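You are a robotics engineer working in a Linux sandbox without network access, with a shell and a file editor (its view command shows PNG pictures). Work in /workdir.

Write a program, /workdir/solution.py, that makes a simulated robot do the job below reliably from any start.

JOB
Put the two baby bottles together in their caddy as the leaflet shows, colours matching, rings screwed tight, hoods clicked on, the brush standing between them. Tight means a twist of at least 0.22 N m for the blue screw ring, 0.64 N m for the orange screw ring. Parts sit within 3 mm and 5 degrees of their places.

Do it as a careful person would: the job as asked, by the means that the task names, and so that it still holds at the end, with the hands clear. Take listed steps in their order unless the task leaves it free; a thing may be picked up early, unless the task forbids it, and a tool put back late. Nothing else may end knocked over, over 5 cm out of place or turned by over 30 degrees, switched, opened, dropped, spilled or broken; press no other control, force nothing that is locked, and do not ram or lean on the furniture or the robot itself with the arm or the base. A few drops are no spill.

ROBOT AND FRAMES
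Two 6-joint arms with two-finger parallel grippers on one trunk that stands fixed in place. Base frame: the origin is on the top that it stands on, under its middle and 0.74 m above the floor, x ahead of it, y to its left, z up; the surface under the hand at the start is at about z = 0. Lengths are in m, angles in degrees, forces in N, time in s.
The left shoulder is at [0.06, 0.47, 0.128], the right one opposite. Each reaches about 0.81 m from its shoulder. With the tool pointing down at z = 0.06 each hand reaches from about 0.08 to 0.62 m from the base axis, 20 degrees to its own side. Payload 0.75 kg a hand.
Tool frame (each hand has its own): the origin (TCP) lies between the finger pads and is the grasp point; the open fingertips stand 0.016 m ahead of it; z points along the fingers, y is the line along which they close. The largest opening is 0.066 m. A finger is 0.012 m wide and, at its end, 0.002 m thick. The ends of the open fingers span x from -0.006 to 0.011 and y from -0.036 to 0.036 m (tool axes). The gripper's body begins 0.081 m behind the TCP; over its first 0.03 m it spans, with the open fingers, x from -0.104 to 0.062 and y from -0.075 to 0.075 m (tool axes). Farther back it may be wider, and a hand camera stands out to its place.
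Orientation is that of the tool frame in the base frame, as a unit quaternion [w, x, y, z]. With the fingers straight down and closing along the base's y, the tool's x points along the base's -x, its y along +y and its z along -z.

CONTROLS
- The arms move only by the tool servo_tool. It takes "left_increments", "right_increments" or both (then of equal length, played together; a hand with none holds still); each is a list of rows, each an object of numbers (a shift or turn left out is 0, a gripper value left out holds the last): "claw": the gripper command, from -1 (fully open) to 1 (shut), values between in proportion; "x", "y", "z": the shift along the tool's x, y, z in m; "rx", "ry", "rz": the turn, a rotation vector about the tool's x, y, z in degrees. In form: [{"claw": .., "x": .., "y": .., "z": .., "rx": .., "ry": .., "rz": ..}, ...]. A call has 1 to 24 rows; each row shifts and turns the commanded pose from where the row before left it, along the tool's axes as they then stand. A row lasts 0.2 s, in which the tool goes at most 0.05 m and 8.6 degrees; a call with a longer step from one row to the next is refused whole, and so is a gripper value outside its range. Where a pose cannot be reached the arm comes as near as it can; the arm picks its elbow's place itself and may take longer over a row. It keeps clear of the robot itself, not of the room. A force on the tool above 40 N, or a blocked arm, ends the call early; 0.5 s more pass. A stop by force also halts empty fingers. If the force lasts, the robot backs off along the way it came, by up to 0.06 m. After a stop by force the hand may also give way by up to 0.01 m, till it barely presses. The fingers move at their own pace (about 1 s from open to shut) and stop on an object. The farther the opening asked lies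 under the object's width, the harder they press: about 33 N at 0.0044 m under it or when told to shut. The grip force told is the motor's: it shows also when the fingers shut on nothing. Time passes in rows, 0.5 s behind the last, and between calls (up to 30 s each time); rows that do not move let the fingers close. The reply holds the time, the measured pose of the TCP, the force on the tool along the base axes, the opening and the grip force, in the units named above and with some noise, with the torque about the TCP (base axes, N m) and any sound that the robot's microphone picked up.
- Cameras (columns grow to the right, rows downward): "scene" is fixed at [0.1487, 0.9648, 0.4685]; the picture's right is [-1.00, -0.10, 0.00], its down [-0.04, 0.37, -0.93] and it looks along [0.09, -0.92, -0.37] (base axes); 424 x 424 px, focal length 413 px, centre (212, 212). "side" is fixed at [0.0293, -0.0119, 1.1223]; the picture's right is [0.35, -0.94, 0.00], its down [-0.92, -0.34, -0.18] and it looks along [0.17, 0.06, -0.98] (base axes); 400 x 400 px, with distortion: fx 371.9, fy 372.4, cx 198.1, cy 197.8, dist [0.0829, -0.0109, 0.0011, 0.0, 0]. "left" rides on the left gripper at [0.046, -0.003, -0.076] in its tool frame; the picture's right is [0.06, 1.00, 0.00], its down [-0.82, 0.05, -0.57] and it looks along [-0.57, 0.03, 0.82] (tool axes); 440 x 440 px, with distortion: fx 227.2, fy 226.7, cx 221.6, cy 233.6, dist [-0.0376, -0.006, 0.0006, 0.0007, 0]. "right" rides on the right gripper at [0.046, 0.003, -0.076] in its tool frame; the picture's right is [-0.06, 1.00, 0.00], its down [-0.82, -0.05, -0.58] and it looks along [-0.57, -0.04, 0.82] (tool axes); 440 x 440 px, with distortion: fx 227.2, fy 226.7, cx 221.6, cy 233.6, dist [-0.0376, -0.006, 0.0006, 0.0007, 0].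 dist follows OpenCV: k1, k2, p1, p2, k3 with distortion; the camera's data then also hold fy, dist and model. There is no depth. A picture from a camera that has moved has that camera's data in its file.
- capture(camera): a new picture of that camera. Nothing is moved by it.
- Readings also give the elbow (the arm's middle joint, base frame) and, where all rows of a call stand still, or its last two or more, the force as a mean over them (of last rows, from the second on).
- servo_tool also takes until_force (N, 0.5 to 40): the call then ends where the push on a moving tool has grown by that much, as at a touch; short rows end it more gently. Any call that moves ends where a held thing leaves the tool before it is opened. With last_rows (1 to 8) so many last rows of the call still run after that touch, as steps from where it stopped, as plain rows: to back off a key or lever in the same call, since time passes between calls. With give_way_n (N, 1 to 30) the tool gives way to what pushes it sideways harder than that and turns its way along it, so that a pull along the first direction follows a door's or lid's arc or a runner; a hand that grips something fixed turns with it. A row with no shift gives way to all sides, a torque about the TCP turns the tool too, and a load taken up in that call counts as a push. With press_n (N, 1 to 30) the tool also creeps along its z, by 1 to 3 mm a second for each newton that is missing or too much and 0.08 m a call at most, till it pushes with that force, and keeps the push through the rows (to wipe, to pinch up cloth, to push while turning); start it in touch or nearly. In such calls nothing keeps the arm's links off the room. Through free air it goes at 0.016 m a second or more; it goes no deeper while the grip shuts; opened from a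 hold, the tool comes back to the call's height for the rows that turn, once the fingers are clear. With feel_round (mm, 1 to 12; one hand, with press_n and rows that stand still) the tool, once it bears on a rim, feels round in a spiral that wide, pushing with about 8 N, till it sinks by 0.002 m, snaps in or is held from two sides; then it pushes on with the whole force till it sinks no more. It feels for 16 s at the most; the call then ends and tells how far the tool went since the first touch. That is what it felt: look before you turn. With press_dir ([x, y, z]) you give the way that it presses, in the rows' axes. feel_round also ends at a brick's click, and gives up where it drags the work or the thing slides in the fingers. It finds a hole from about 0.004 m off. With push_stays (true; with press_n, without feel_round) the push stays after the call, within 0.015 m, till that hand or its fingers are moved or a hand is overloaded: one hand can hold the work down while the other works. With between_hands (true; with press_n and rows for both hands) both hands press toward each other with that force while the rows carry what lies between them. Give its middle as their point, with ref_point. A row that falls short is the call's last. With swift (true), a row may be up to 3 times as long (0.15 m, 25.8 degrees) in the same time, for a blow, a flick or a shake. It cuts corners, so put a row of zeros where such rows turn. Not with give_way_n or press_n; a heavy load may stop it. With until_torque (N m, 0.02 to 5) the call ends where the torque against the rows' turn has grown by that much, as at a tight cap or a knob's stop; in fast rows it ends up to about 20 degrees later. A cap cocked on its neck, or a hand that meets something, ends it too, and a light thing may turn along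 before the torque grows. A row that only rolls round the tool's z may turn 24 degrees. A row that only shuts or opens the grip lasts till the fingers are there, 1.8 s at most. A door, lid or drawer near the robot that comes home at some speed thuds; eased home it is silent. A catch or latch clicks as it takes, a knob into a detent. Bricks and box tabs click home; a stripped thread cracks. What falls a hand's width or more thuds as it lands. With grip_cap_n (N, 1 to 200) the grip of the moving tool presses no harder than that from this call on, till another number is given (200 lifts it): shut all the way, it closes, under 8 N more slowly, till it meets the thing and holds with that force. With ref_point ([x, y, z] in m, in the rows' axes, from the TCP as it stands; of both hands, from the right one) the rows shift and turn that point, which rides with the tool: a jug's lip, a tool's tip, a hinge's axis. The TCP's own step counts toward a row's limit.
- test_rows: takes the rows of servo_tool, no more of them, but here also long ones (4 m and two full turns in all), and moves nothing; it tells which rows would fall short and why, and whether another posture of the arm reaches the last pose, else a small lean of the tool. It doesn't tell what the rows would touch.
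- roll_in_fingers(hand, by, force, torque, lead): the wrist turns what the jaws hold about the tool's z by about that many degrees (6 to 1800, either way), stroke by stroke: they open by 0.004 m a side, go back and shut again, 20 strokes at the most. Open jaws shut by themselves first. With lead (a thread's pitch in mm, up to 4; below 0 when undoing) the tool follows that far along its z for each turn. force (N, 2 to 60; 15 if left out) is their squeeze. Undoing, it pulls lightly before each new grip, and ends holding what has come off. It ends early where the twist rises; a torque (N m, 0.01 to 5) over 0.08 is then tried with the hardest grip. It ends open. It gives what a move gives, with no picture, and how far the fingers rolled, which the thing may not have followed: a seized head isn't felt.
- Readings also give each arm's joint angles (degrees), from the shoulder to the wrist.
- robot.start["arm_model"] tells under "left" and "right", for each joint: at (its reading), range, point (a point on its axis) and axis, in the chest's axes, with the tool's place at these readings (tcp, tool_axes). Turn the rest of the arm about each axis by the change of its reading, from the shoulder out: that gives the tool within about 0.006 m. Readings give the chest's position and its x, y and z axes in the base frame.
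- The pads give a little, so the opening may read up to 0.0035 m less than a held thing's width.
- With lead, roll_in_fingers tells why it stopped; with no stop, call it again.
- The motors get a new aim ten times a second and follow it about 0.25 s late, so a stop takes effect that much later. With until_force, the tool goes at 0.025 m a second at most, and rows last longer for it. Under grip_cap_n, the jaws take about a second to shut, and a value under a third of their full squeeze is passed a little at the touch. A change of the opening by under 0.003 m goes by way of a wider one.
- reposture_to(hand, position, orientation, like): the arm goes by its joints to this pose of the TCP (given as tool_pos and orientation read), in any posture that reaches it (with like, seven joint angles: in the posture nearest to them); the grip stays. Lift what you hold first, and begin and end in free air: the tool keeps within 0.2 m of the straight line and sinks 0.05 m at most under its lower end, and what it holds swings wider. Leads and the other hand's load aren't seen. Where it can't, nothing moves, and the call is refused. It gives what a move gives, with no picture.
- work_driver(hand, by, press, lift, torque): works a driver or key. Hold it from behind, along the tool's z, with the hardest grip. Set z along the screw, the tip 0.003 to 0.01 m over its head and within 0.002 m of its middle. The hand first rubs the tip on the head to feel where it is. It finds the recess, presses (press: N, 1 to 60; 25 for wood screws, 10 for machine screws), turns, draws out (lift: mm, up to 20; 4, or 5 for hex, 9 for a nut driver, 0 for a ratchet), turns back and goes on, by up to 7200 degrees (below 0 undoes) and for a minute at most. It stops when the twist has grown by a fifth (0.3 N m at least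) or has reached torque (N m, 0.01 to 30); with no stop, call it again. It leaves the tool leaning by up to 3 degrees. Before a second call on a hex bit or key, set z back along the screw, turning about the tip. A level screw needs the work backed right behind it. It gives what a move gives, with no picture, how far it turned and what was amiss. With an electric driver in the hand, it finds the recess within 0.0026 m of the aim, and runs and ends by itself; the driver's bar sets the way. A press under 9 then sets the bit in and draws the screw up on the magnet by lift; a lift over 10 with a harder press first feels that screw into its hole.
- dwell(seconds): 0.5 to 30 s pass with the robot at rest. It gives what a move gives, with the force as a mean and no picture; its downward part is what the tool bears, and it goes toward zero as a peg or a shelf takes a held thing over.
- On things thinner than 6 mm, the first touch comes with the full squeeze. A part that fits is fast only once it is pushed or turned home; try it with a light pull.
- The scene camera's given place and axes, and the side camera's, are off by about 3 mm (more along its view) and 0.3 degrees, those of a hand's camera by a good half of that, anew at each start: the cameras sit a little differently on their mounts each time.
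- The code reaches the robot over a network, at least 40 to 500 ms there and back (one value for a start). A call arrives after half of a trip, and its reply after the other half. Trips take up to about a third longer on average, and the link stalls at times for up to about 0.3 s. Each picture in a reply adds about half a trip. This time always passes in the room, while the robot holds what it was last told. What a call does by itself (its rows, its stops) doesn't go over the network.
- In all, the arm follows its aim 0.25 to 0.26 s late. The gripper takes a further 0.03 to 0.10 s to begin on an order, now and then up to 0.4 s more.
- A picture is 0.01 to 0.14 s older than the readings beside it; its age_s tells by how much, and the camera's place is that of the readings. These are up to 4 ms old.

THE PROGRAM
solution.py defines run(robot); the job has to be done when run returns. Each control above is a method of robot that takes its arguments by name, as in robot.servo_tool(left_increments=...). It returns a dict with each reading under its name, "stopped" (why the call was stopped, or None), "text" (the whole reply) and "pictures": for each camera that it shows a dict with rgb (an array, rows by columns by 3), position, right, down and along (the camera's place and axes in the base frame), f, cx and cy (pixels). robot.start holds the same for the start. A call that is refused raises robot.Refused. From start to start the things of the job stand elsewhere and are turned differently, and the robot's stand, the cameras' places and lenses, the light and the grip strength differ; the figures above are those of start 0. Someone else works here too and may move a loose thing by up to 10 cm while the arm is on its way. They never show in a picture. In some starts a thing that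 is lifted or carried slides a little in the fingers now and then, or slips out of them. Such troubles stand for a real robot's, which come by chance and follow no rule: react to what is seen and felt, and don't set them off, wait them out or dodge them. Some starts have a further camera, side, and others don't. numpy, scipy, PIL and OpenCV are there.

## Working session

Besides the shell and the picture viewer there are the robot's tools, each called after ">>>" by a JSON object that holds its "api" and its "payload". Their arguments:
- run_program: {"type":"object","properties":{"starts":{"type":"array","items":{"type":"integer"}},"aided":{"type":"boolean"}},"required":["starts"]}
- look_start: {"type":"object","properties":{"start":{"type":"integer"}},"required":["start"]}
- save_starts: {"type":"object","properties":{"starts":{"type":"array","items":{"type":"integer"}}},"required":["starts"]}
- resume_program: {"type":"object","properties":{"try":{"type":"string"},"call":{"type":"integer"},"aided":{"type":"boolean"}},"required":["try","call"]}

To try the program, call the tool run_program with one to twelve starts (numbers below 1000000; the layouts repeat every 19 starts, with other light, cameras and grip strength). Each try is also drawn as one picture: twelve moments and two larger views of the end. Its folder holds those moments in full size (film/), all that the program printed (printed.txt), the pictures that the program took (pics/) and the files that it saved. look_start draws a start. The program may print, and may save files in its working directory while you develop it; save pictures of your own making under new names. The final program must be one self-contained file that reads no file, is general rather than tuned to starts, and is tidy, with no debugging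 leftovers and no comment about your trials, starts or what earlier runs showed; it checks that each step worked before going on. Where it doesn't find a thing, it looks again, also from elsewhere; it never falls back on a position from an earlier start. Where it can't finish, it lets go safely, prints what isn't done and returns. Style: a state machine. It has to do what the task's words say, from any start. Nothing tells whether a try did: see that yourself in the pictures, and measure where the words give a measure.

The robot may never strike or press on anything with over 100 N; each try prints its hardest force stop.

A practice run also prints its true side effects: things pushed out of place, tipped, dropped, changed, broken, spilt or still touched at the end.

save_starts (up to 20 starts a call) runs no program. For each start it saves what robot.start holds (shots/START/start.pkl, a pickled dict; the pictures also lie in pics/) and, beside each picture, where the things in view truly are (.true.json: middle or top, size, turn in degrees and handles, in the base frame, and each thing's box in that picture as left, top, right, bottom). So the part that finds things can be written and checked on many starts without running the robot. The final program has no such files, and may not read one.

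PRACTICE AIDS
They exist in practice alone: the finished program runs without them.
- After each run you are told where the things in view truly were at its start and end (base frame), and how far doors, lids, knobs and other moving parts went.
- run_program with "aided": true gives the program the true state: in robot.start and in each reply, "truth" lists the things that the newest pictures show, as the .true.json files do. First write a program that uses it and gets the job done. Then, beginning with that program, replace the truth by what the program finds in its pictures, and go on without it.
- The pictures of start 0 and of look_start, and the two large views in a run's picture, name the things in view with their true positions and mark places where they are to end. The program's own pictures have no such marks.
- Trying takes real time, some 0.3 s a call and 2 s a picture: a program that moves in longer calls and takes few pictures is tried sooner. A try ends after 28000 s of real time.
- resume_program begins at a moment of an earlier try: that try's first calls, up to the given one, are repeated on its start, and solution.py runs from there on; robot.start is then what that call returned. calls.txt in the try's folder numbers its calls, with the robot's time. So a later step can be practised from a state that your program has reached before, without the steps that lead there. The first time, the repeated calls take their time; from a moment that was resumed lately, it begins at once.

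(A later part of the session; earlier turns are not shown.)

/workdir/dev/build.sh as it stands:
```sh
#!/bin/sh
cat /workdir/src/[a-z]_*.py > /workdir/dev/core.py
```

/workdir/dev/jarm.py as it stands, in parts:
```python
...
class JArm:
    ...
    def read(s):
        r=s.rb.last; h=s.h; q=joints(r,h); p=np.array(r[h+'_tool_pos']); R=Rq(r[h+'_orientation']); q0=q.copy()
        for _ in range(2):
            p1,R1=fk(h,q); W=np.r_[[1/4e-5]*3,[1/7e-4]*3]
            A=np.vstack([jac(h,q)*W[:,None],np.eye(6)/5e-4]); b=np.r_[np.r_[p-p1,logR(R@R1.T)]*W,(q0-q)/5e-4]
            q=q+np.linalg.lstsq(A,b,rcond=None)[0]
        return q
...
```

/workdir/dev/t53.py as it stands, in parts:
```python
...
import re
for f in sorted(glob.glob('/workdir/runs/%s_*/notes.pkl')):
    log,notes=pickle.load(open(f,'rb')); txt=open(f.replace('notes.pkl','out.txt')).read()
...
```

```bash
cd /workdir/dev; sed -i "s#'/workdir/runs/%s_\*/notes.pkl')#'/workdir/runs/%s_*/notes.pkl'%sys.argv[1])#" t53.py; python3 t53.py 036 | cut -c1-150 | head -24; cd ..; grep -A14 "put_down.*ring" runs/036_start64/out.txt | grep -E "put_down|held|lowered" | cut -c1-170 | head -30
```

```text
start58 b l rest n=9 mean -0.01 sd 0.013 first 0.00 last H [0.21 0.3  0.42] T [0.29 0.33 0.36] n 7
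start58 o r rest n=10 mean -0.04 sd 0.017 first -0.11 last H [0.76 0.71 0.9 ] T [0.83 0.84 0.91] n 14
start59 b l rest n=4 mean -0.02 sd 0.032 first -0.04 last H [0.22 0.31 0.44] T [0.28 0.35 0.39] n 12
start59 o r rest n=9 mean -0.01 sd 0.023 first 0.05 last H [-0.02 -0.17  0.79] T [-0.06 -0.2   0.83] n 81
start62 b l rest n=7 mean -0.04 sd 0.023 first -0.02 last H [0.28 0.34 0.37] T [0.39 0.4  0.37] n 13
start62 o r rest n=8 mean -0.01 sd 0.021 first 0.02 last H [0.56 0.65 0.78] T [0.62 0.68 0.79] n 71
start63 b l rest n=5 mean 0.01 sd 0.012 first 0.12 last H [0.28 0.32 0.35] T [0.35 0.34 0.34] n 11
start63 o r rest n=7 mean -0.02 sd 0.014 first -0.05 last H [0.57 0.71 0.83] T [0.66 0.74 0.86] n 45
start64 b l rest n=6 mean 0.03 sd 0.020 first 0.09 last H [0.26 0.32 0.38] T [0.34 0.36 0.34] n 12
start64 o r rest n=5 mean 0.02 sd 0.008 first -0.01 last H [0.65 0.75 0.78] T [0.73 0.82 0.85] n 13
start65 b l rest n=5 mean -0.04 sd 0.004 first -0.07 last H [0.32 0.32 0.37] T [0.32 0.35 0.36] n 10
start65 o r rest n=6 mean -0.00 sd 0.019 first -0.09 last H [0.72 0.75 0.8 ] T [0.74 0.77 0.8 ] n 12
start69 b l rest n=7 mean 0.02 sd 0.024 first 0.00 last H [0.31 0.34 0.38] T [0.36 0.39 0.41] n 40
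start69 o l rest n=4 mean 0.03 sd 0.008 first 0.00 last H [0.69 0.72 0.8 ] T [0.72 0.76 0.87] n 11
start70 b l rest n=5 mean -0.03 sd 0.007 first 0.01 last H [0.28 0.27 0.39] T [0.31 0.38 0.41] n 12
start70 o r rest n=6 mean 0.01 sd 0.013 first -0.14 last H [0.67 0.68 0.8 ] T [0.83 0.81 0.84] n 14
start71 b l rest n=6 mean -0.03 sd 0.021 first 0.00 last H [0.31 0.32 0.4 ] T [0.37 0.42 0.43] n 13
start71 o r rest n=9 mean -0.03 sd 0.021 first -0.07 last H [0.61 0.73 0.86] T [0.68 0.81 0.87] n 85
start73 b l rest n=6 mean -0.05 sd 0.018 first -0.07 last H [0.24 0.34 0.38] T [0.33 0.36 0.38] n 12
start73 o r rest n=9 mean 0.02 sd 0.039 first 0.10 last H [0.74 0.76 0.78] T [0.79 0.81 0.82] n 16
start75 b l rest n=7 mean -0.00 sd 0.021 first 0.00 last H [0.28 0.31 0.38] T [0.41 0.39 0.45] n 16
start75 o r rest n=8 mean -0.01 sd 0.012 first 0.13 last H [0.64 0.69 0.79] T [0.74 0.73 0.78] n 11
start76 b l rest n=7 mean -0.01 sd 0.028 first 0.10 last H [0.33 0.32 0.38] T [0.4  0.42 0.43] n 12
start76 o r rest n=9 mean 0.00 sd 0.016 first -0.03 last H [0.73 0.71 0.79] T [0.76 0.78 0.81] n 14
put_down  [call 199 pic 54 t=340 real 551] ('ring', 'blue')
    held pic 55 sup 0.88 shift [0.3, 1.0, -0.6] swing -6.2 gap 0.0538 err [-0.7, 0.5, 1.0] tilt 6.9/1
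    held pic 56 sup 0.89 shift [0.1, 0.1, 0.2] swing -0.2 gap 0.0538 err [-0.6, 0.0, 1.1] tilt 0.3/6
    lowered [0.1, -1.9, -3.4] lag 8.7 left 21.7 foot off [-0.2, -2.6, 21.7] F [-1.1  0.8 -0.5]
    lowered [0.4, -0.8, 0.2] lag 8.9 left 22.0 foot off [0.3, -3.5, 22.0] F [-0.8  3.8 12.9]
    held pic 57 sup 0.89 shift [-0.1, 0.2, -0.3] swing -0.1 gap 0.0538 err [0.1, -0.0, 1.4] tilt 0.5/6
    lowered [0.8, -0.4, -13.9] lag -0.6 left 12.4 foot off [0.9, -0.5, 12.4] F [ 0.1 -0.2  1.3]
    lowered [0.2, 1.6, -3.9] lag 12.6 left 8.5 foot off [1.1, 1.2, 8.5] F [-0.6  1.6  0.3]
    held pic 58 sup 0.87 shift [0.2, -0.5, 0.1] swing 0.1 gap 0.0538 err [-0.0, 0.4, 1.7] tilt 0.5/3
put_down  [call 299 pic 62 t=527 real 867] ('ring', 'orange')
    held pic 63 sup 0.79 shift [-0.4, -0.1, -0.9] swing -2.4 gap 0.054 err [0.5, -0.0, 0.0] tilt 2.1/1
    held pic 64 sup 0.66 shift [-0.1, -0.0, 0.2] swing -0.0 gap 0.054 err [0.7, -0.4, -0.4] tilt 0.2/2
    lowered [-0.3, -1.3, -13.2] lag -0.8 left 12.2 foot off [0.5, -1.4, 12.2] F [-0.  -0.3  1. ]
    lowered [-0.5, 0.5, -12.1] lag 4.1 left 0.1 foot off [-0.0, -0.8, 0.1] F [-0.1  0.5 10.4]
```

```bash
cd /workdir; awk '/^run_down.*orange/,/^click/' runs/036_start59/out.txt | grep -v "^    caddy" | cut -c1-150 | awk 'NR<8 || /STOP|heard|^[a-z]/ {print NR": "$0} {a[NR]=$0} END{}' | head -30;  awk '/^tighten.*orange/,/^choose/' runs/036_start59/out.txt | grep twist | awk '{printf "%s/%s(%s) ", $3,$4,$(NF-7)}'; echo; awk '/^tighten.*orange/,/^choose/' runs/036_start59/out.txt | tail -8 | cut -c1-170
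```

```text
1: run_down  [call 325 pic 63 t=571 real 932] ('ring', 'orange')
2: tighten  [call 346 pic 63 t=627 real 1021] ('ring', 'orange')
3:       twist right -0.06 0.12 F [-0.6  0.7  0.7] [ 1.8 -7.7  3.3] q5 8 tool [275.2, -180.8, 72.2] [270.3, -172.6, 135.6]
4:       twist right -0.09 0.1 F [-1.  -1.6  1.1] [ 1.8 -7.   3.4] q5 8 tool [275.2, -180.8, 72.2] [270.6, -172.3, 135.6]
5:       twist right -0.07 0.1 F [-0.9 -1.3  1.6] [ 1.8 -7.2  2.7] q5 8 tool [275.1, -180.7, 72.2] [271.2, -172.0, 135.6]
6:       twist right -0.09 0.09 F [-1.  -1.   1.3] [ 1.2 -5.9  4. ] q5 8 tool [275.1, -180.9, 72.2] [271.5, -172.1, 135.7]
7:       twist right -0.02 0.12 F [-1.2 -1.1  1.3] [ 1.4 -5.6  3.9] q5 8 tool [275.0, -180.7, 72.2] [271.8, -171.7, 135.7]
51: choose  [call 475 pic 63 t=813 real 1402] 
53: approach  [call 475 pic 63 t=813 real 1403] ('hood', 'blue')
55: grasp  [call 477 pic 64 t=817 real 1407] ('hood', 'blue')
58: carry  [call 483 pic 65 t=826 real 1414] ('hood', 'blue')
59: put_down  [call 485 pic 65 t=831 real 1419] ('hood', 'blue')
63:     490 heard: snap
65: check_seat  [call 493 pic 67 t=840 real 1433] ('hood', 'blue')
68: choose  [call 495 pic 68 t=842 real 1436] 
69: click  [call 495 pic 68 t=842 real 1436] ('hood', 'blue')
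-0.06/0.12(8) -0.09/0.1(8) -0.07/0.1(8) -0.09/0.09(8) -0.02/0.12(8) -0.03/0.05(8) 0.0/0.08(8) 0.0/0.08(8) -0.06/0.05(9) -0.09/0.08(8) -0.04/0.08(9) -0.08/0.07(9) -0.06/0.1(9) -0.01/0.08(9) -0.05/0.07(9) -0.06/0.11(9) -0.03/0.1(8) -0.06/0.09(8) -0.04/0.1(8) -0.05/0.06(8) -0.04/0.08(8) 0.0/0.1(8) 0.0/0.07(8) 0.0/0.11(8) -0.08/0.09(8) -0.06/0.13(8) -0.07/0.1(8) -0.07/0.08(8) -0.04/0.06(8) -0.05/0.09(8) -0.05/0.06(8) -0.02/0.09(8) 0.01/0.09(8) -0.06/0.1(8) -0.07/0.1(8) -0.12/0.17(8) -0.18/0.26(8) -0.24/0.28(8) -0.37/0.38(8) -0.42/0.49(8) -0.49/0.52(8) -0.54/0.56(8) -0.53/0.56(8) -0.58/0.65(8) -0.61/0.61(8) -0.7/0.75(8) -0.72/0.68(8) -0.79/0.83(8) 
      twist right -0.54 0.56 F [-1.  -0.4 -2.4] [ 1.3 -4.6  4.9] q5 8 tool [274.5, -180.6, 72.3] [271.0, -171.4, 134.1]
      twist right -0.53 0.56 F [ 0.6  0.5 -1.2] [ 0.4 -1.3  8. ] q5 8 tool [274.5, -180.6, 72.2] [271.1, -171.6, 134.0]
      twist right -0.58 0.65 F [ 0.4  1.  -0.6] [0.3 0.1 6.9] q5 8 tool [274.5, -180.5, 72.2] [271.3, -171.6, 134.1]
      twist right -0.61 0.61 F [-0.2 -0.5 -2.1] [-0.1  0.6  7. ] q5 8 tool [274.4, -180.4, 72.2] [271.3, -171.9, 134.1]
      twist right -0.7 0.75 F [-1.2  0.3 -1.1] [0.2 0.2 6.3] q5 8 tool [274.3, -180.3, 72.3] [271.2, -171.9, 134.2]
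      twist right -0.72 0.68 F [-1.9 -0.6  1.4] [-1.   3.6  4.7] q5 8 tool [274.2, -180.3, 72.3] [271.2, -172.2, 134.3]
      twist right -0.79 0.83 F [-1.2  3.8 -0.9] [ 0.3 -7.5  4.4] q5 8 tool [276.2, -180.8, 72.1] [270.0, -173.6, 135.9]
choose  [call 475 pic 63 t=813 real 1402] 
```

```bash
cd /workdir; sh dev/build.sh; python3 - <<'EOF'
import ast,re,collections
s=open('dev/core.py').read(); t=ast.parse(s)
names=collections.Counter(re.findall(r'[A-Za-z_]\w*',s))
for n in ast.walk(t):
    if isinstance(n,(ast.FunctionDef,ast.ClassDef)) and names[n.name]<2: print('unused def',n.name)
for n in t.body:
    if isinstance(n,ast.Assign):
        for x in ast.walk(n.targets[0]):
            if isinstance(x,ast.Name) and names[x.id]<2: print('unused',x.id)
for n in ast.walk(t):
    if isinstance(n,ast.FunctionDef):
        st=collections.Counter(x.id for x in ast.walk(n) if isinstance(x,ast.Name) and isinstance(x.ctx,ast.Store))
        ld={x.id for x in ast.walk(n) if isinstance(x,ast.Name) and isinstance(x.ctx,ast.Load)}
        for k in list(st)+[a.arg for a in n.args.args]:
            if k not in ld and k not in('_','self'): print('unused local',n.name,k)
attrs=collections.Counter((x.attr,type(x.ctx).__name__) for x in ast.walk(t) if isinstance(x,ast.Attribute))
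print('write-only attrs',[a for a,c in attrs if c=='Store' and (a,'Load') not in attrs])
L=s.split('\n'); print(len(L),'longest',sorted(map(len,L))[-8:], 'over 130:',sum(len(l)>130 for l in L))
print('triple blanks',[i for i in range(len(L)-3) if not any(L[i:i+3])])
EOF
grep -n -i -E "truth|open\(|pickle|debug|start [0-9]|trial|earlier|TODO" dev/core.py | head; grep -n "#" dev/core.py | cut -c1-170
```

```text
unused def __str__
unused local from_above R
unused local in_the_air R
write-only attrs ['radius']
2094 longest [137, 138, 140, 140, 142, 144, 147, 150] over 130: 27
triple blanks []
82:# ---------------------------------------------------------------------------------------- arms
373:# -------------------------------------------------------------------------------------- shapes
599:# ------------------------------------------------------------------------------------ planning
716:# -------------------------------------------------------------------------------------- vision
721:# Against the table's grey: the hues of a colour (degrees), and the saturations where it begins and ends.
1391:# --------------------------------------------------------------------------------------- grips
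1403:# Where a part is gripped: its width there, and how near its foot the fingers may come.
1637:# ------------------------------------------------------------------------------- moves and looks
1644:# Until the things are found, the arms keep out of all the room that they might take up.
1735:# ------------------------------------------------------------------------------ the state machine
1740:# For each part: from how far above its seat it is guided, and how far above it may be let go at the first and the last try.
1791:    # Finding the things.
1843:    # Moving a part.
1952:    # Fastening.
2056:    # Ending.
```

```bash
cd /workdir; grep -n "radius" src/*.py | cut -c1-200; awk 'length>130 {print FILENAME":"FNR": "length}' src/*.py | tr '\n' ' '
```

```text
src/c_shapes.py:5:    """A round shape from its profile: (radius, height) in mm, from the foot upward.
src/c_shapes.py:13:        self.height, self.radius = self.profile[-1, 1], self.profile[:, 0].max()
src/c_shapes.py:32:        """Points spread along the flanks (radius, height, slope) and around the rims."""
src/c_shapes.py:62:        return (norm(crossings) < self.profile[:, 0]).any(1) | (norm(nearest[:, :2]) < self.radius_at(nearest[:, 2]))
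src/c_shapes.py:64:    def radius_at(self, height):
src/c_shapes.py:73:        """Balls that roughly fill the shape, as rows of x, y, z, radius."""
src/c_shapes.py:76:            r = max(self.radius_at(h - 0.004), self.radius_at(h + 0.004), 0.006)
src/c_shapes.py:86:        self.height, self.radius = section[:, 1].max(), half
src/c_shapes.py:149:        return self.foot + self.axis * np.average(heights, weights=self.shape.radius_at(heights) ** 2)
src/f_calib.py:13:    circles = [(x, radius, out, 48) for x in WELL_OFFSET.values() for radius, out in ((0.0363, -1), (0.03185, 1))]
src/f_calib.py:14:    for x, radius, out, count in circles + [(0.0, 0.0081, -1, 14)]:
src/f_calib.py:16:        points.append([x, 0, CADDY_TOP + (0.0004 if x else 0)] + radius * around)
src/f_calib.py:32:    radius = np.hypot(*np.mgrid[-reach:reach + 1, -reach:reach + 1]) * cell
src/f_calib.py:33:    kernel = ((radius >= inner) & (radius <= outer)).astype(np.float32)
src/b_arm.py:20: 132 src/c_shapes.py:219: 137 src/d_space.py:66: 131 src/d_space.py:114: 136 src/f_calib.py:50: 137 src/f_calib.py:134: 134 src/f_calib.py:192: 131 src/g_find.py:107: 132 src/g_find.py:170: 134 src/g_find.py:179: 134 src/g_find.py:183: 147 src/h_scene.py:66: 140 src/h_scene.py:76: 136 src/h_scene.py:103: 138 src/h_scene.py:113: 140 src/h_scene.py:137: 137 src/h_scene.py:170: 134 src/h_scene.py:171: 150 src/i_grip.py:8: 134 src/i_grip.py:144: 142 src/i_grip.py:162: 131 src/i_grip.py:169: 135 src/i_grip.py:170: 132 src/i_grip.py:183: 144 src/i_grip.py:189: 137 src/k_job.py:54: 135 src/k_job.py:338: 134 
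```

```bash
cd /workdir; cat src/h_scene.py src/g_find.py
```

```text
PART_COLOURS = {"bottle": ("blue", "orange"), "tube": ("green", "green"), "teat": ("cream", "cream"),
                "ring": ("blue", "orange"), "hood": ("blue", "orange"), "brush": ("purple",)}
PRINTS = {"blue": np.array([0.045, -0.073, 0.044]), "orange": np.array([0.156, -0.073, 0.044])}
PRINT_FACING = np.array([0, -np.sin(60 * DEG), np.cos(60 * DEG)])
TABLE_MIDDLE = np.array([0.25, 0.0, 0.0])
GONE, FOUND, LIKELY, CERTAIN = 0.18, 0.33, 0.48, 0.62
SLOTS = [(kind, well) for kind in ("bottle", "tube", "teat", "ring", "hood") for well in WELL_OFFSET] + [("brush", None)]
SEAT_HEIGHT = {"bottle": 0.008, "tube": 0.064, "teat": 0.135, "ring": 0.120, "hood": 0.136, "brush": 0.008}
NECK_HEIGHT = 0.13


class Scene:
    """What is known to stand where. A part in doubt keeps its last place as an obstacle."""

    def __init__(self):
        self.caddy, self.stand, self.leaflet = None, None, None
        self.parts = [Thing(kind, colour) for kind, colours in PART_COLOURS.items() for colour in colours]
        self.doubted, self.seated, self.caddy_lost = list(self.parts), {}, False

    @property
    def loose(self):
        return [part for part in self.parts if part not in self.seated.values()]

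    @property
    def known(self):
        return not self.doubted and not self.caddy_lost and self.stand is not None and self.leaflet is not None

    def things(self, *without):
        known = [self.caddy, self.stand, self.leaflet, *self.parts]
        return [t for t in known if t is not None and t.foot is not None and t not in without]

    def solids(self, *without):
        return Solids(FIXTURES + self.things(*without))

    def around(self, pose, part):
        """The things that a hand must keep clear of at a part: not those that it sits on."""
        return self.things(part, *(t for t in self.seated.values() if norm((t.middle - pose.middle)[:2]) < 0.03))

    def seat(self, slot, part):
        """The pose of a part in its slot: over the well's middle, or over the part that goes before it."""
        kind, well = slot
        centre = self.caddy.foot + self.caddy.axes[:, 0] * WELL_OFFSET.get(well, 0)
        for under in SLOTS[:SLOTS.index(slot)]:
            if under[1] == well:
                centre = self.seated[under].centre_at(NECK_HEIGHT)
        return part.at(np.r_[centre[:2], SEAT_HEIGHT[kind]], np.eye(3))

    def part_for(self, slot):
        """A loose part for a slot; of two that are alike, the one that lies more toward that well."""
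        kind, well = slot
        fitting = [part for part in self.loose if part.kind == kind and (part.colour == well or part.colour not in WELL_OFFSET)]
        toward = self.caddy.axes[:, 0] * WELL_OFFSET.get(well, 0)
        return max(fitting, key=lambda part: np.inf if part in self.doubted else part.middle @ toward)

    def doubt(self, part):
        self.seated = {slot: other for slot, other in self.seated.items() if other is not part}
        self.doubted = [other for other in self.doubted if other is not part] + [part]

    def track_caddy(self, views):
        """Fits the caddy again, with what it holds, and notes if it is not where it should be seen."""
        caddy, fitting, in_sight = tracked_caddy(self.caddy, views, self.solids(self.caddy))
        self.caddy_lost = in_sight >= 60 and fitting < 0.3 * in_sight
        if self.caddy_lost:
            caddy, fitting, in_sight = tracked_caddy(sought_caddy(self.caddy, views), views, self.solids(self.caddy, *self.seated.values()))
        if fitting > max(60, 0.4 * in_sight):
            swing, self.caddy_lost = caddy.axes @ self.caddy.axes.T, False
            for part in self.seated.values():
                part.move_to(part.at(caddy.foot + swing @ (part.foot - self.caddy.foot), swing @ part.axes))
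            self.caddy.move_to(caddy)

    def find_stand(self, views):
        """Fits the stand wherever there is wood, and where it was before."""
        stand, solids = Thing("stand", "wood"), self.solids(self.stand)
        fits = [best_fit([(stand.at(spot * [1, 1, 0], about_z(a)), ON_TABLE) for a in np.arange(0, 180, 12) * DEG], views, solids, 0.03)
                for spot in colour_spots("wood", views, TABLE_MIDDLE, 0.6, solids, (0.04,))[:4]]
        fits += [best_fit([(self.stand, ON_TABLE)], views, solids)] if self.stand else []
        stand, support = max(fits, key=lambda fit: fit[1], default=(None, 0))
        self.stand = stand if support > FOUND else self.stand

    def find_leaflet(self, views):
        """Places the leaflet by the two large discs that are printed on it."""
        solids, discs = self.solids(self.leaflet), []
        spread = np.array([0.02, 0.02, 0.003, 0.02, 0.02, 0.3])
        for colour, place in PRINTS.items():
            fits = [best_fit([(Thing("print", colour, spot, aligning(UP, about_z(a) @ PRINT_FACING)), spread)
                              for a in np.arange(-120, -59, 15) * DEG], views, solids)
                    for spot in colour_spots(colour, views, TABLE_MIDDLE + [0.4, 0, 0], 0.35, solids, (place[2],))[:4]]
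            discs.append([fit for fit in fits if fit[1] > 0.2])
        spacing = norm(PRINTS["orange"] - PRINTS["blue"])
        pairs = [(a + b, one.foot, other.foot) for one, a in discs[0] for other, b in discs[1]
                 if abs(norm(one.foot - other.foot) - spacing) < 0.006]
        if pairs:
            _, blue, orange = max(pairs, key=lambda pair: pair[0])
            axes = about_z(np.arctan2(*(orange - blue)[1::-1]))
            self.leaflet = Thing("leaflet", foot=(blue - axes @ PRINTS["blue"]) * [1, 1, 0], axes=axes)

    def freedom(self, part):
        """A part that rests on the table can only slide and spin."""
        if part.kind == "brush" and part.axis[2] > 0.9:
            return np.array([0.002, 0.002, 0.0005, 0.02, 0.02, 0.02])
        resting_level = min(abs(part.axis[2] - axis[2]) for axis in [UP] + rest_axes(part, True)[:2]) < 0.002 + 0.03 * norm(part.axis[:2])
        return ABOUT_ON_TABLE if resting_level and abs(part.foot[2] - part.shape.lowest(part.axis)) < 0.003 else LOOSELY

    def in_seat(self, slot, part, views):
        """Looks for a part at its seat and notes where it is. Returns whether it sits right, or None if it is not there."""
        seat, solids = self.seat(slot, part), self.solids(part)
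        pose, support = best_fit([(seat, LOOSELY)], views, solids, 0.008)
        if support < FOUND:
            return None
        level, level_support = fitted(seat.at(np.r_[pose.middle[:2], seat.foot[2]]), views, solids, ABOUT_ON_TABLE)
        flush = level_support > 0.85 * support or (abs(pose.middle[2] - seat.middle[2]) < 0.0025 and angle_between(pose.axis, UP) < 4 * DEG)
        part.move_to(seat.at(np.r_[level.middle[:2], seat.foot[2]]) if flush else pose)
        if flush and norm(part.foot - seat.foot) < (0.003 if part.kind == "teat" else 0.005):
            self.seated[slot] = part
        return slot in self.seated

    def confirm(self, part, views):
        """Fits a part again where it was; returns whether it is still there."""
        solids, freedom = self.solids(part), self.freedom(part)
        fits = fitted(part, views, solids, freedom), best_fit([(part, freedom)], views, solids, 0.012)
        pose, support = max(fits, key=lambda fit: fit[1] + 0.05 * (fit is fits[0]))
        if support > FOUND:
            ray = unit(pose.middle - views[0].eye)
            range_unsure = len(views) == 1 and abs(ray[2]) < 0.6
            part.move_to(pose.at(pose.foot - range_unsure * ray * (ray @ (pose.middle - part.middle))))
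        return support > FOUND

    def search(self, views):
        """Looks for the parts in doubt: first for standing ones, then for fallen ones, last for those that lie askew."""
        for colour in dict.fromkeys(part.colour for part in self.doubted):
            holder = self.stand if colour == "purple" else None
            spots, fits = colour_spots(colour, views, TABLE_MIDDLE, 0.6, self.solids(*self.doubted, holder))[:9], []
            for fallen, spot in itertools.product((False, True), spots):
                if self.solids(*self.doubted, holder).distance(spot[None])[0] > 0:
                    fits += [best_fit(guesses_at(part, spot, fallen), views, self.solids(*self.doubted)) for part in self.wanted(colour)]
                    self.accept(fits, CERTAIN)
            self.accept(fits, LIKELY)
            if self.wanted(colour):
                solids = self.solids(*self.doubted)
                for spot in colour_spots(colour, views, TABLE_MIDDLE, 0.45, solids, np.arange(0.015, 0.2, 0.025))[:5]:
                    askew = [askew_fit(part, spot, views, solids) for part in self.wanted(colour)]
                    fits += [(pose, support - (0.05 if self.leans(pose) else 0.15)) for pose, support in askew if pose]
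            self.accept(fits, FOUND)
            for brush in self.loose:
                if brush.colour == colour == "purple" and brush not in self.doubted and brush.axis[2] < 0.9:
                    brush.move_to(bristles_up(brush, views))

    def wanted(self, colour):
        """The parts of a colour that are in doubt, one of each kind."""
        return list({part.kind: part for part in self.doubted if part.colour == colour}.values())

    def accept(self, fits, enough):
        """Gives the well supported poses to the parts in doubt that were nearest to them."""
        for pose, support in sorted(fits, key=lambda fit: -fit[1]):
            takers = [part for part in self.doubted if support > enough and (part.kind, part.colour) == (pose.kind, pose.colour)]
            if takers and self.has_room(pose):
                taker = min(takers, key=lambda part: 1.0 if part.foot is None else norm(part.middle - pose.middle))
                taker.move_to(pose)
                self.doubted.remove(taker)

    def leans(self, pose):
        return gap_between(pose, self.solids(*self.doubted)) < 0.006

    def has_room(self, pose):
        """Whether a part could be there without reaching into the table or into something solid."""
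        hollow = [self.caddy, *self.seated.values()] if pose.middle[2] > CADDY_TOP else []
        hollow += [self.stand] * (pose.kind == "brush")
        copies = [part for part in self.things(*self.doubted) if part.colour == pose.colour and norm(part.heart - pose.heart) < 0.023]
        return pose.foot[2] - pose.shape.lowest(pose.axis) > -0.004 and not copies and gap_between(pose, self.solids(*self.doubted, *hollow)) > -0.009

    def review(self, views):
        """Fits the parts that could have been pushed; doubts those that are not where they should be seen."""
        tops = {well: part for (_, well), part in sorted(self.seated.items(), key=lambda item: SLOTS.index(item[0]))}
        for part in self.loose + [part for part in tops.values() if part.kind in ("bottle", "tube", "teat")]:
            if part not in self.doubted:
                near, solids = best_views(views, part.middle, 8), self.solids(part)
                pose, support = fitted(part, near, solids, self.freedom(part), (3, 2, 2))
                if support > FOUND and part in self.loose:
                    part.move_to(pose)
                if support < GONE and sum(len(outline_in(view, part, solids, 2.0)[0]) for view in near) > 80:
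                    self.doubt(part)

    def take_stock(self, views):
        """Finds what is missing in the views; returns whether everything is known."""
        self.find_stand(views)
        if not self.leaflet:
            self.find_leaflet(views)
        self.search(views)
        missing = len(self.doubted)
        self.review(views)
        if len(self.doubted) > missing:
            self.search(views)
        return self.known


ON_TABLE = np.array([0.02, 0.02, 1e-5, 1e-4, 1e-4, 0.4])
ABOUT_ON_TABLE = np.array([0.02, 0.02, 0.001, 0.006, 0.006, 0.4])
LOOSELY = np.array([0.01, 0.01, 0.006, 0.05, 0.05, 0.05])
IN_HAND = np.array([0.002, 0.0005, 0.002, 0.005, 0.04, 0.005])
SURELY_HELD = 0.3
PROBE_HEIGHTS = (0.013, 0.03, 0.064, 0.092)
ALL_WAYS = [np.sqrt(1 - z * z) * flat(2.4 * i) + z * UP for i, z in enumerate(np.linspace(1, -1, 80))]


def outline_in(view, thing, solids, spacing):
    """The visible outline of a thing: its points, their pixels and the directions out of it."""
    scale = norm(thing.middle - view.eye) / view.focal[0]
    points, normals = thing.shape.outline((view.eye - thing.foot) @ thing.axes, spacing * scale)
    points, normals = points @ thing.axes.T + thing.foot, normals @ thing.axes.T
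    if not len(points):
        return points, np.zeros((0, 2)), np.zeros((0, 2))
    pixels, across = view.edge_lines(points, unit(cross(points - view.eye, normals)), normals)
    seen = np.flatnonzero((sample(view.open, pixels) > 0.99) & ~solids.hide(view.eye, points + 0.001 * normals))
    seen = seen[np.unique(pixels[seen] // spacing @ [1, 1000], return_index=True)[1]]
    return points[seen], pixels[seen], across[seen]


def best_views(views, point, count):
    """The nearest views that have the point in the open."""
    showing = [view for view in views if sample(view.open, view.project(point + 0.02 * STAR)).mean() > 0.4]
    return sorted(showing, key=lambda view: norm(view.eye - point))[:count]


def slid_into_colour(thing, views, solids, reach, count=5, directions=np.eye(3)[:2]):
    """Slides a thing along some directions until its outline best encloses its colour; with a score."""
    shifts = np.mgrid[(slice(-count, count + 1),) * len(directions)].reshape(len(directions), -1).T * reach / count
    total, number = np.zeros(len(shifts)), np.zeros(len(shifts))
    for view in views:
        scale = norm(thing.middle - view.eye) / view.focal[0]
        points, pixels, across = outline_in(view, thing, solids, max(3.0, 0.005 / scale))
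        if len(points):
            moves = view.project(points + 0.004 * directions[:, None]) - pixels
            pixels, gap = pixels + np.tensordot(shifts / 0.004, moves, 1), across * max(2.0, 0.7 * reach / count / scale)
            colour = view.colour(thing.colour)
            total += (sample(colour, pixels - gap) - sample(colour, pixels + gap)).sum(1)
            number += len(points)
    scores = total / (number + 10)
    return thing.at(thing.foot + shifts[scores.argmax()] @ directions), scores.max()


def colour_edges(view, colour, pixels, across, reach):
    """For each pixel: the offset to the colour's edge, how clear it is, and how well its sides match."""
    steps = np.arange(-reach - 3, reach + 3.01, 0.5)
    spots = pixels[:, None] + steps[:, None] * across[:, None]
    along = across[:, None, ::-1] * [1, -1]
    tints = sum(sample(view.tints, spots + shift * along) for shift in (-1, 0, 1)) / 3
    match, steps = sample(view.colour(colour), spots), steps[6:-6]
    change = norm(tints[:, 8:-4] - tints[:, 4:-8]) * (sample(view.open, spots[:, 10:-2]) > 0.99)
    fitting = (0.1 + 0.9 * match[:, 2:-10]) * (1 - 0.7 * match[:, 12:])
    peaks = np.pad((change[:, 1:-1] >= change[:, :-2]) & (change[:, 1:-1] > change[:, 2:]), ((0, 0), (1, 1)))
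    merit = peaks * fitting * np.minimum(change, 10 + 0.2 * change)
    best = np.clip(np.argmax(merit * np.exp(-0.5 * (steps / (1.2 * reach)) ** 2), 1), 1, len(steps) - 2)
    rows = np.arange(len(pixels))
    a, b, c = (change[rows, best + i] for i in (-1, 0, 1))
    offsets = steps[best] + 0.5 * np.clip(0.5 * (a - c) / np.minimum(a - 2 * b + c, -1e-6), -1, 1)
    return offsets, np.clip(merit[rows, best] / 6 - 0.15, 0, 1), np.minimum(1.6 * fitting[rows, best], 1)


def fitted(thing, views, solids, spread, reaches=(4, 2.5, 2, 2), frame=np.eye(3)):
    """Fits a thing's outline to the edges in the views, shifting and turning it within the spread.

    Returns it with its support: the share of its visible outline that lies on an edge.
    """
    x, pivot, start, support = np.zeros(6), thing.middle, thing, 0.0
    for reach in reaches:
        H, g, hits, shown = np.diag(spread ** -2.0), x / spread ** 2, 0.0, 12
        for view in views:
            points, pixels, across = outline_in(view, thing, solids, 2.0)
            if len(points) < 5:
                continue
            offsets, clear, matching = colour_edges(view, thing.colour, pixels, across, reach)
            blur = max(0.7, 0.0005 * view.focal[0] / norm(thing.middle - view.eye))
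            pull = np.sum((view.project(points + 1e-5 * np.eye(3)[:, None]) - pixels) * across, -1).T / 1e-5
            J = np.hstack([pull @ frame, cross(points - thing.middle, pull) @ frame])
            weight = 0.3 * clear / ((reach / 4) ** 2 + offsets ** 2)
            H, g = H + J.T * weight @ J, g - J.T * weight @ offsets
            hits, shown = hits + np.sum(clear * matching * np.exp(-0.5 * (offsets / blur) ** 2)), shown + len(points)
        x, support = x - np.linalg.solve(H, g), hits / shown
        swing = turn(frame @ x[3:])
        thing = start.at(pivot + frame @ x[:3] + swing @ (start.foot - pivot), swing @ start.axes)
    return thing, support


def colour_spots(colour, views, centre, reach, solids=None, heights=PROBE_HEIGHTS, cell=0.006):
    """Places on the table above which most of the views see a colour, the likeliest first."""
    low, high = np.maximum(centre[:2] - reach, [-0.1, -0.6]), np.minimum(centre[:2] + reach, [0.7, 0.6])
    spots = []
    for height in heights:
        grid = np.moveaxis(np.mgrid[low[0]:high[0]:cell, low[1]:high[1]:cell, height:1:1][..., 0], 0, -1)
        votes, voters = np.zeros(grid.shape[:2], np.float32), np.full(grid.shape[:2], 0.02 * len(views) ** 1.5, np.float32)
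        for view in views:
            pixels, weight = view.project(grid), np.minimum(0.4 / norm(grid - view.eye), 1.3) ** 2
            votes += weight * sample(view.colour(colour), pixels)
            voters += weight * sample(view.open, pixels)
        share = cv2.GaussianBlur(votes / voters, (0, 0), 0.009 / cell) - cv2.GaussianBlur(votes / voters, (0, 0), 0.045 / cell)
        peaks = (share == cv2.dilate(share, np.ones((7, 7)))) & (share > 0.12)
        spots += zip(share[peaks], grid[peaks])
    distinct = []
    for _, spot in sorted(spots, key=lambda s: -s[0]):
        if all(norm(spot[:2] - other[:2]) > 0.018 for other in distinct) and (solids is None or solids.distance(spot[None])[0] > 0):
            distinct.append(spot)
    return distinct


def resting(part, spot, axis):
    """The part at rest on the table with its middle above the spot."""
    foot = spot - axis * part.shape.height / 2
    return part.at(np.r_[foot[:2], part.shape.lowest(axis)], aligning(UP, axis))


def rest_axes(part, fallen):
    """The directions that a part's axis can have on the table."""
    if not fallen:
        return [UP]
    (r0, h0), (r1, h1) = part.shape.profile[list(part.shape.lying)]
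    rise = np.arctan2(r1 - r0, h1 - h0)
    return [-UP] * (part.kind != "brush") + [np.cos(rise) * flat(a) + np.sin(rise) * UP for a in np.arange(0, 360, 20) * DEG]


def guesses_at(part, spot, fallen):
    """The poses worth trying for a part at a spot, each with the freedom it has."""
    guesses = [(resting(part, spot, axis), ON_TABLE) for axis in rest_axes(part, fallen)]
    if part.kind == "tube" and not fallen:
        guesses.append((part.at(np.r_[spot[:2], 0.011]), LOOSELY))
    if part.kind == "brush" and not fallen:
        guesses = [(part.at(np.r_[spot[:2], 0.006]), ON_TABLE)]
    return guesses


def best_fit(guesses, views, solids, reach=0.024):
    """The best of some guessed poses of a thing after fitting it, with its support."""
    views = best_views(views, guesses[0][0].middle, 8)
    rough = [(*slid_into_colour(thing, views[:5], solids, reach), spread) for thing, spread in guesses]
    best = None, 0.0
    for thing, score, spread in sorted(rough, key=lambda r: -r[1])[:3]:
        if score > 0.12:
            for finer in (reach, reach, reach / 6) if thing.kind == "stand" else (reach / 6,):
                thing, _ = slid_into_colour(thing, views, solids, finer, 4)
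            best = max(best, fitted(thing, views, solids, spread), key=lambda fit: fit[1])
    return best


def askew_fit(part, spot, views, solids):
    """Fits a part near a spot that may lean or lie on other things in any way; with its support."""
    views = best_views(views, spot, 8)

    def tried(middle, axes, reach, count):
        poses = [part.at(middle - axis * part.shape.height / 2, aligning(UP, axis)) for axis in axes]
        return sorted((slid_into_colour(pose, views[:4], solids, reach, count, np.eye(3)) for pose in poses), key=lambda r: -r[1])
    best = None, 0.0
    for pose, score in tried(spot, ALL_WAYS, 0.032, 4)[:4]:
        for step in (0.2, 0.1, 0.05) * int(score > 0.1):
            nearby = [pose.axis] + [unit(pose.axis + step * pose.axes @ flat(a)) for a in np.arange(6) * np.pi / 3]
            pose, score = tried(pose.middle, nearby, 0.06 * step, 3)[0]
        best = max(best, fitted(pose, views, solids, LOOSELY), key=lambda fit: fit[1])
    return best


def bristles_up(brush, views):
    """The handle of a fallen brush fits either way round; the bristles are where the pictures are rough."""
    def roughness(pose):
        lines = pose.foot + np.outer(np.linspace(0.116, 0.156, 21), pose.axis) + 0.005 * STAR[:, None]
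        steps = [np.diff(np.log(sample(view.white, view.project(lines)) + 0.05)) for view in best_views(views, lines.mean((0, 1)), 5)]
        return np.median(np.abs(steps)) if steps else 0.04
    return max(brush, brush.at(brush.foot + 0.112 * brush.axis, brush.axes * [1, -1, -1]), key=roughness)


def held_fit(part, view, solids):
    """Fits a part between the fingers, where it may have slid or swung; with its support."""
    p, R = view.tool
    downward = R @ (-R[2] * [1, 0, 1])
    slid = [fitted(part.at(part.foot + by * downward), [view], solids, IN_HAND, (6, 4, 2.5, 2), R) for by in (0, 0.003, 0.006, 0.009)]
    best = max(slid, key=lambda fit: fit[1] + 0.08 * (fit is slid[0]))
    if best[1] < SURELY_HELD:
        swings = [turn(R[:, 1] * angle) for angle in np.arange(-40, 41, 10) * DEG]
        rough = [slid_into_colour(part.at(p + swing @ (part.foot - p), swing @ part.axes), [view], solids, 0.014, 7, R.T[::2]) for swing in swings]
        for pose, _ in sorted(rough, key=lambda r: -r[1])[:3]:
            pose, support = fitted(pose, [view], solids, 2 * IN_HAND, (8, 6, 4, 2.5, 2), R)
            best = (pose, support) if support > max(best[1] + 0.05, SURELY_HELD + 0.15) else best
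    return best
```

```bash
cd /workdir; sed -n '11,14p;84,88p;216,220p' src/c_shapes.py; echo ...; sed -n '64,67p;112,115p' src/d_space.py; echo ...; sed -n '48,51p;132,135p;190,193p' src/f_calib.py
```

```text
    def __init__(self, profile, pieces, lying=None, coloured=np.inf):
        self.profile = np.array(profile, float) / 1000
        self.height, self.radius = self.profile[-1, 1], self.profile[:, 0].max()
        self.lying, self.coloured = lying, coloured / 1000
    def __init__(self, length, section):
        section, half = np.array(section, float) / 1000, length / 2000
        self.height, self.radius = section[:, 1].max(), half
        steps = unit(np.roll(section, -1, 0) - section)
        sides = np.c_[np.zeros(len(section)), steps[:, 1], -steps[:, 0]]
def arm_balls(chain, q, hand):
    """Balls that cover an arm in the base frame: first its long links, then those of the hand."""
    elbow, wrist, p, R, _ = chain.links(q)
    centres = np.vstack([elbow + np.outer([0.4, 0.2], chain.shoulder - elbow), elbow + np.outer(np.linspace(0, 0.88, 8), wrist - elbow)])
    return np.vstack([np.c_[centres, LINK_RADII], placed(hand, p, R)])
...
        shifts = [0.05 * UP, 0.1 * UP, 0.15 * UP, 0.1 * R[:, 2] * [-1, -1, 0]]
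        postures = [self.chain.posture(p + shift, R, q[4] < 0) for shift in shifts]
        return [raised(q, 18 * DEG)] + [other for other in postures if within_limits(other) and np.abs(other - q).max() < 50 * DEG]

                rest, corners = (halves[0] + halves[1][-2::-1])[::-1 if i % 2 else 1], []
                while len(rest) > 1:
                    rest = rest[next((k for k in range(len(rest) - 1, 1, -1) if travel(advance(rest[0], rest[k]), rest[k]) < 1e-9), 1):]
                    corners.append(rest[0])
...
    for sign in (-1, 1):
        strength = (np.clip(sign * tint - 0.05, 0, 0.25) * known).astype(np.float32)
        ring, inside, outside = (cv2.filter2D(strength, -1, annulus(a, b, cell)) for a, b in ((0.03, 0.038), (0, 0.024), (0.043, 0.048)))
        score = ring - 2 * inside - outside
        kernels[:, rows, columns] = -(CADDY_NORMALS @ axes.T).T[:2]
        score = sum(cv2.filter2D(slope, -1, kernel, borderType=cv2.BORDER_CONSTANT) for slope, kernel in zip(slopes, kernels))
        best = max(best, (score.max(), caddy.at(grid.reshape(-1, 3)[score.argmax()] * [1, 1, 0], axes)), key=lambda option: option[0])
    return best[1]
            self.support = {}
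            for _ in range(2):
                self.adjust({i: (CADDY_POINTS[found], *rest) for i, (found, *rest, _) in edges.items() if found.sum() > 90}, noise)
        return all(sum(count > 100 for i, count in self.support.items() if self.views[i].side == side) >= 6 for side in SIDES)
```

```bash
cd /workdir/dev; cp core.py /tmp/before.py; for f in b_arm:20 d_space:66 d_space:114; do sed -n "${f#*:}p" ../src/${f%:*}.py; done; cat > e1.py <<'EOF'
import glob,re
def depth_breaks(line):
    """candidate break positions: (index of break, indent for the continuation, rank)"""
    stack=[]; out=[]; q=None
    for i,c in enumerate(line):
        if q: q=None if c==q else q; continue
        if c in '"\'': q=c
        elif c in '([{': stack.append(i)
        elif c in ')]}': stack and stack.pop()
        elif c==' ' and stack:
            rest=line[i+1:]
            rank=0 if rest.startswith('for ') else 1 if rest.startswith(('if ','and ','or ')) else 2 if line[i-1]==',' else None
            if rank is not None: out.append((len(stack),rank,-i,stack[-1]+1))
    return [(−0,) for _ in ()] or out
EOF
sed -i 's/\[(−0,) for _ in ()\] or out/out/' e1.py; cat >> e1.py <<'EOF'
for f in sorted(glob.glob('/workdir/src/*.py')):
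    L=open(f).read().split('\n'); N=[]
    for l in L:
        if len(l)>130 and '"""' not in l and not l.lstrip().startswith('#'):
            c=[b for b in sorted(depth_breaks(l)) if -b[2]<=130 and b[3]+len(l)+b[2]-1<=130]
            if c:
                _,_,i,ind=c[0]; i=-i; N+=[l[:i],' '*ind+l[i+1:]]; print(N[-2]); print(N[-1]); continue
        if len(l)>130: print('LEFT',f[-12:],l)
        N.append(l)
    open(f,'w').write('\n'.join(N))
EOF
python3 e1.py
```

```text
    return q is not None and (q > JOINT_LOW + spare).all() and (q < JOINT_HIGH - spare).all() and abs(q[4]) > STRAIGHT_WRIST + spare
        return [raised(q, 18 * DEG)] + [other for other in postures if within_limits(other) and np.abs(other - q).max() < 50 * DEG]
                    rest = rest[next((k for k in range(len(rest) - 1, 1, -1) if travel(advance(rest[0], rest[k]), rest[k]) < 1e-9), 1):]
LEFT src/b_arm.py     return q is not None and (q > JOINT_LOW + spare).all() and (q < JOINT_HIGH - spare).all() and abs(q[4]) > STRAIGHT_WRIST + spare
    centres = np.vstack([elbow + np.outer([0.4, 0.2], chain.shoulder - elbow),
                         elbow + np.outer(np.linspace(0, 0.88, 8), wrist - elbow)])
        return [raised(q, 18 * DEG)] + [other
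                                        for other in postures if within_limits(other) and np.abs(other - q).max() < 50 * DEG]
                    rest = rest[next((k for k in range(len(rest) - 1, 1, -1)
                                      if travel(advance(rest[0], rest[k]), rest[k]) < 1e-9), 1):]
        ring, inside, outside = (cv2.filter2D(strength, -1, annulus(a, b, cell))
                                 for a, b in ((0.03, 0.038), (0, 0.024), (0.043, 0.048)))
        best = max(best, (score.max(), caddy.at(grid.reshape(-1, 3)[score.argmax()] * [1, 1, 0], axes)),
                   key=lambda option: option[0])
                self.adjust({i: (CADDY_POINTS[found], *rest) for i, (found, *rest, _) in edges.items() if found.sum() > 90},
                            noise)
        if all(norm(spot[:2] - other[:2]) > 0.018
               for other in distinct) and (solids is None or solids.distance(spot[None])[0] > 0):
        steps = [np.diff(np.log(sample(view.white, view.project(lines)) + 0.05))
                 for view in best_views(views, lines.mean((0, 1)), 5)]
    slid = [fitted(part.at(part.foot + by * downward), [view], solids, IN_HAND, (6, 4, 2.5, 2), R)
            for by in (0, 0.003, 0.006, 0.009)]
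        rough = [slid_into_colour(part.at(p + swing @ (part.foot - p), swing @ part.axes), [view], solids, 0.014, 7, R.T[::2])
                 for swing in swings]
            caddy, fitting, in_sight = tracked_caddy(sought_caddy(self.caddy, views), views,
                                                     self.solids(self.caddy, *self.seated.values()))
        fits = [best_fit([(stand.at(spot * [1, 1, 0], about_z(a)), ON_TABLE) for a in np.arange(0, 180, 12) * DEG], views, solids,
                         0.03)
        resting_level = min(abs(part.axis[2] - axis[2])
                            for axis in [UP] + rest_axes(part, True)[:2]) < 0.002 + 0.03 * norm(part.axis[:2])
        flush = level_support > 0.85 * support or (abs(pose.middle[2] - seat.middle[2]) < 0.0025
                                                   and angle_between(pose.axis, UP) < 4 * DEG)
                    fits += [best_fit(guesses_at(part, spot, fallen), views, self.solids(*self.doubted))
                             for part in self.wanted(colour)]
        copies = [part
                  for part in self.things(*self.doubted) if part.colour == pose.colour and norm(part.heart - pose.heart) < 0.023]
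LEFT c/h_scene.py         return pose.foot[2] - pose.shape.lowest(pose.axis) > -0.004 and not copies and gap_between(pose, self.solids(*self.doubted, *hollow)) > -0.009
TILTS = np.array([0, *(sign * tilt for tilt in (10, 20, 30, 45, 60, 75, 90, 105, 120, 135, 150, 165) for sign in (1, -1)),
                  180]) * DEG
        return cheapest(s._replace(cost=s.cost + 0.4 * travel(self.arms[s.side].q if start is None else start, s.path[-1]))
                        for s in stations)
            if room[i] > part.shape.height / 2 + 0.015 and len(chosen) < 5 and all(norm(spots[i] - spot) > 0.1
                                                                                   for spot in chosen):
        gaps = {other: gap_between(other, Solids([part]))
                for other in self.scene.loose if other is not part and other.kind != "brush"}
        neighbours = [(other, rest) for other in sorted(gaps, key=gaps.get) if gaps[other] < 0.04
                      for rest in self.rests(other)[:1]]
        reachable = functools.cache(lambda side, grip,
                                    pose: self.reachable(side, grip, pose, part, least_room=-0.1 if cramped else LEAST_ROOM))
        firsts, seconds = ([hold for hold in some if reachable(*hold, pose)]
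                           for some, pose in ((holds + others, part), (holds, target)))
        return [slot
                for slot in SLOTS if slot not in self.scene.seated or (slot[0] in ("ring", "hood") and slot not in self.fastened)]
LEFT src/k_job.py         over_seat = lost and self.to_seat and norm((self.station.grip.part_at(*self.arm.pose).middle - self.target.middle)[:2]) < 0.02
```

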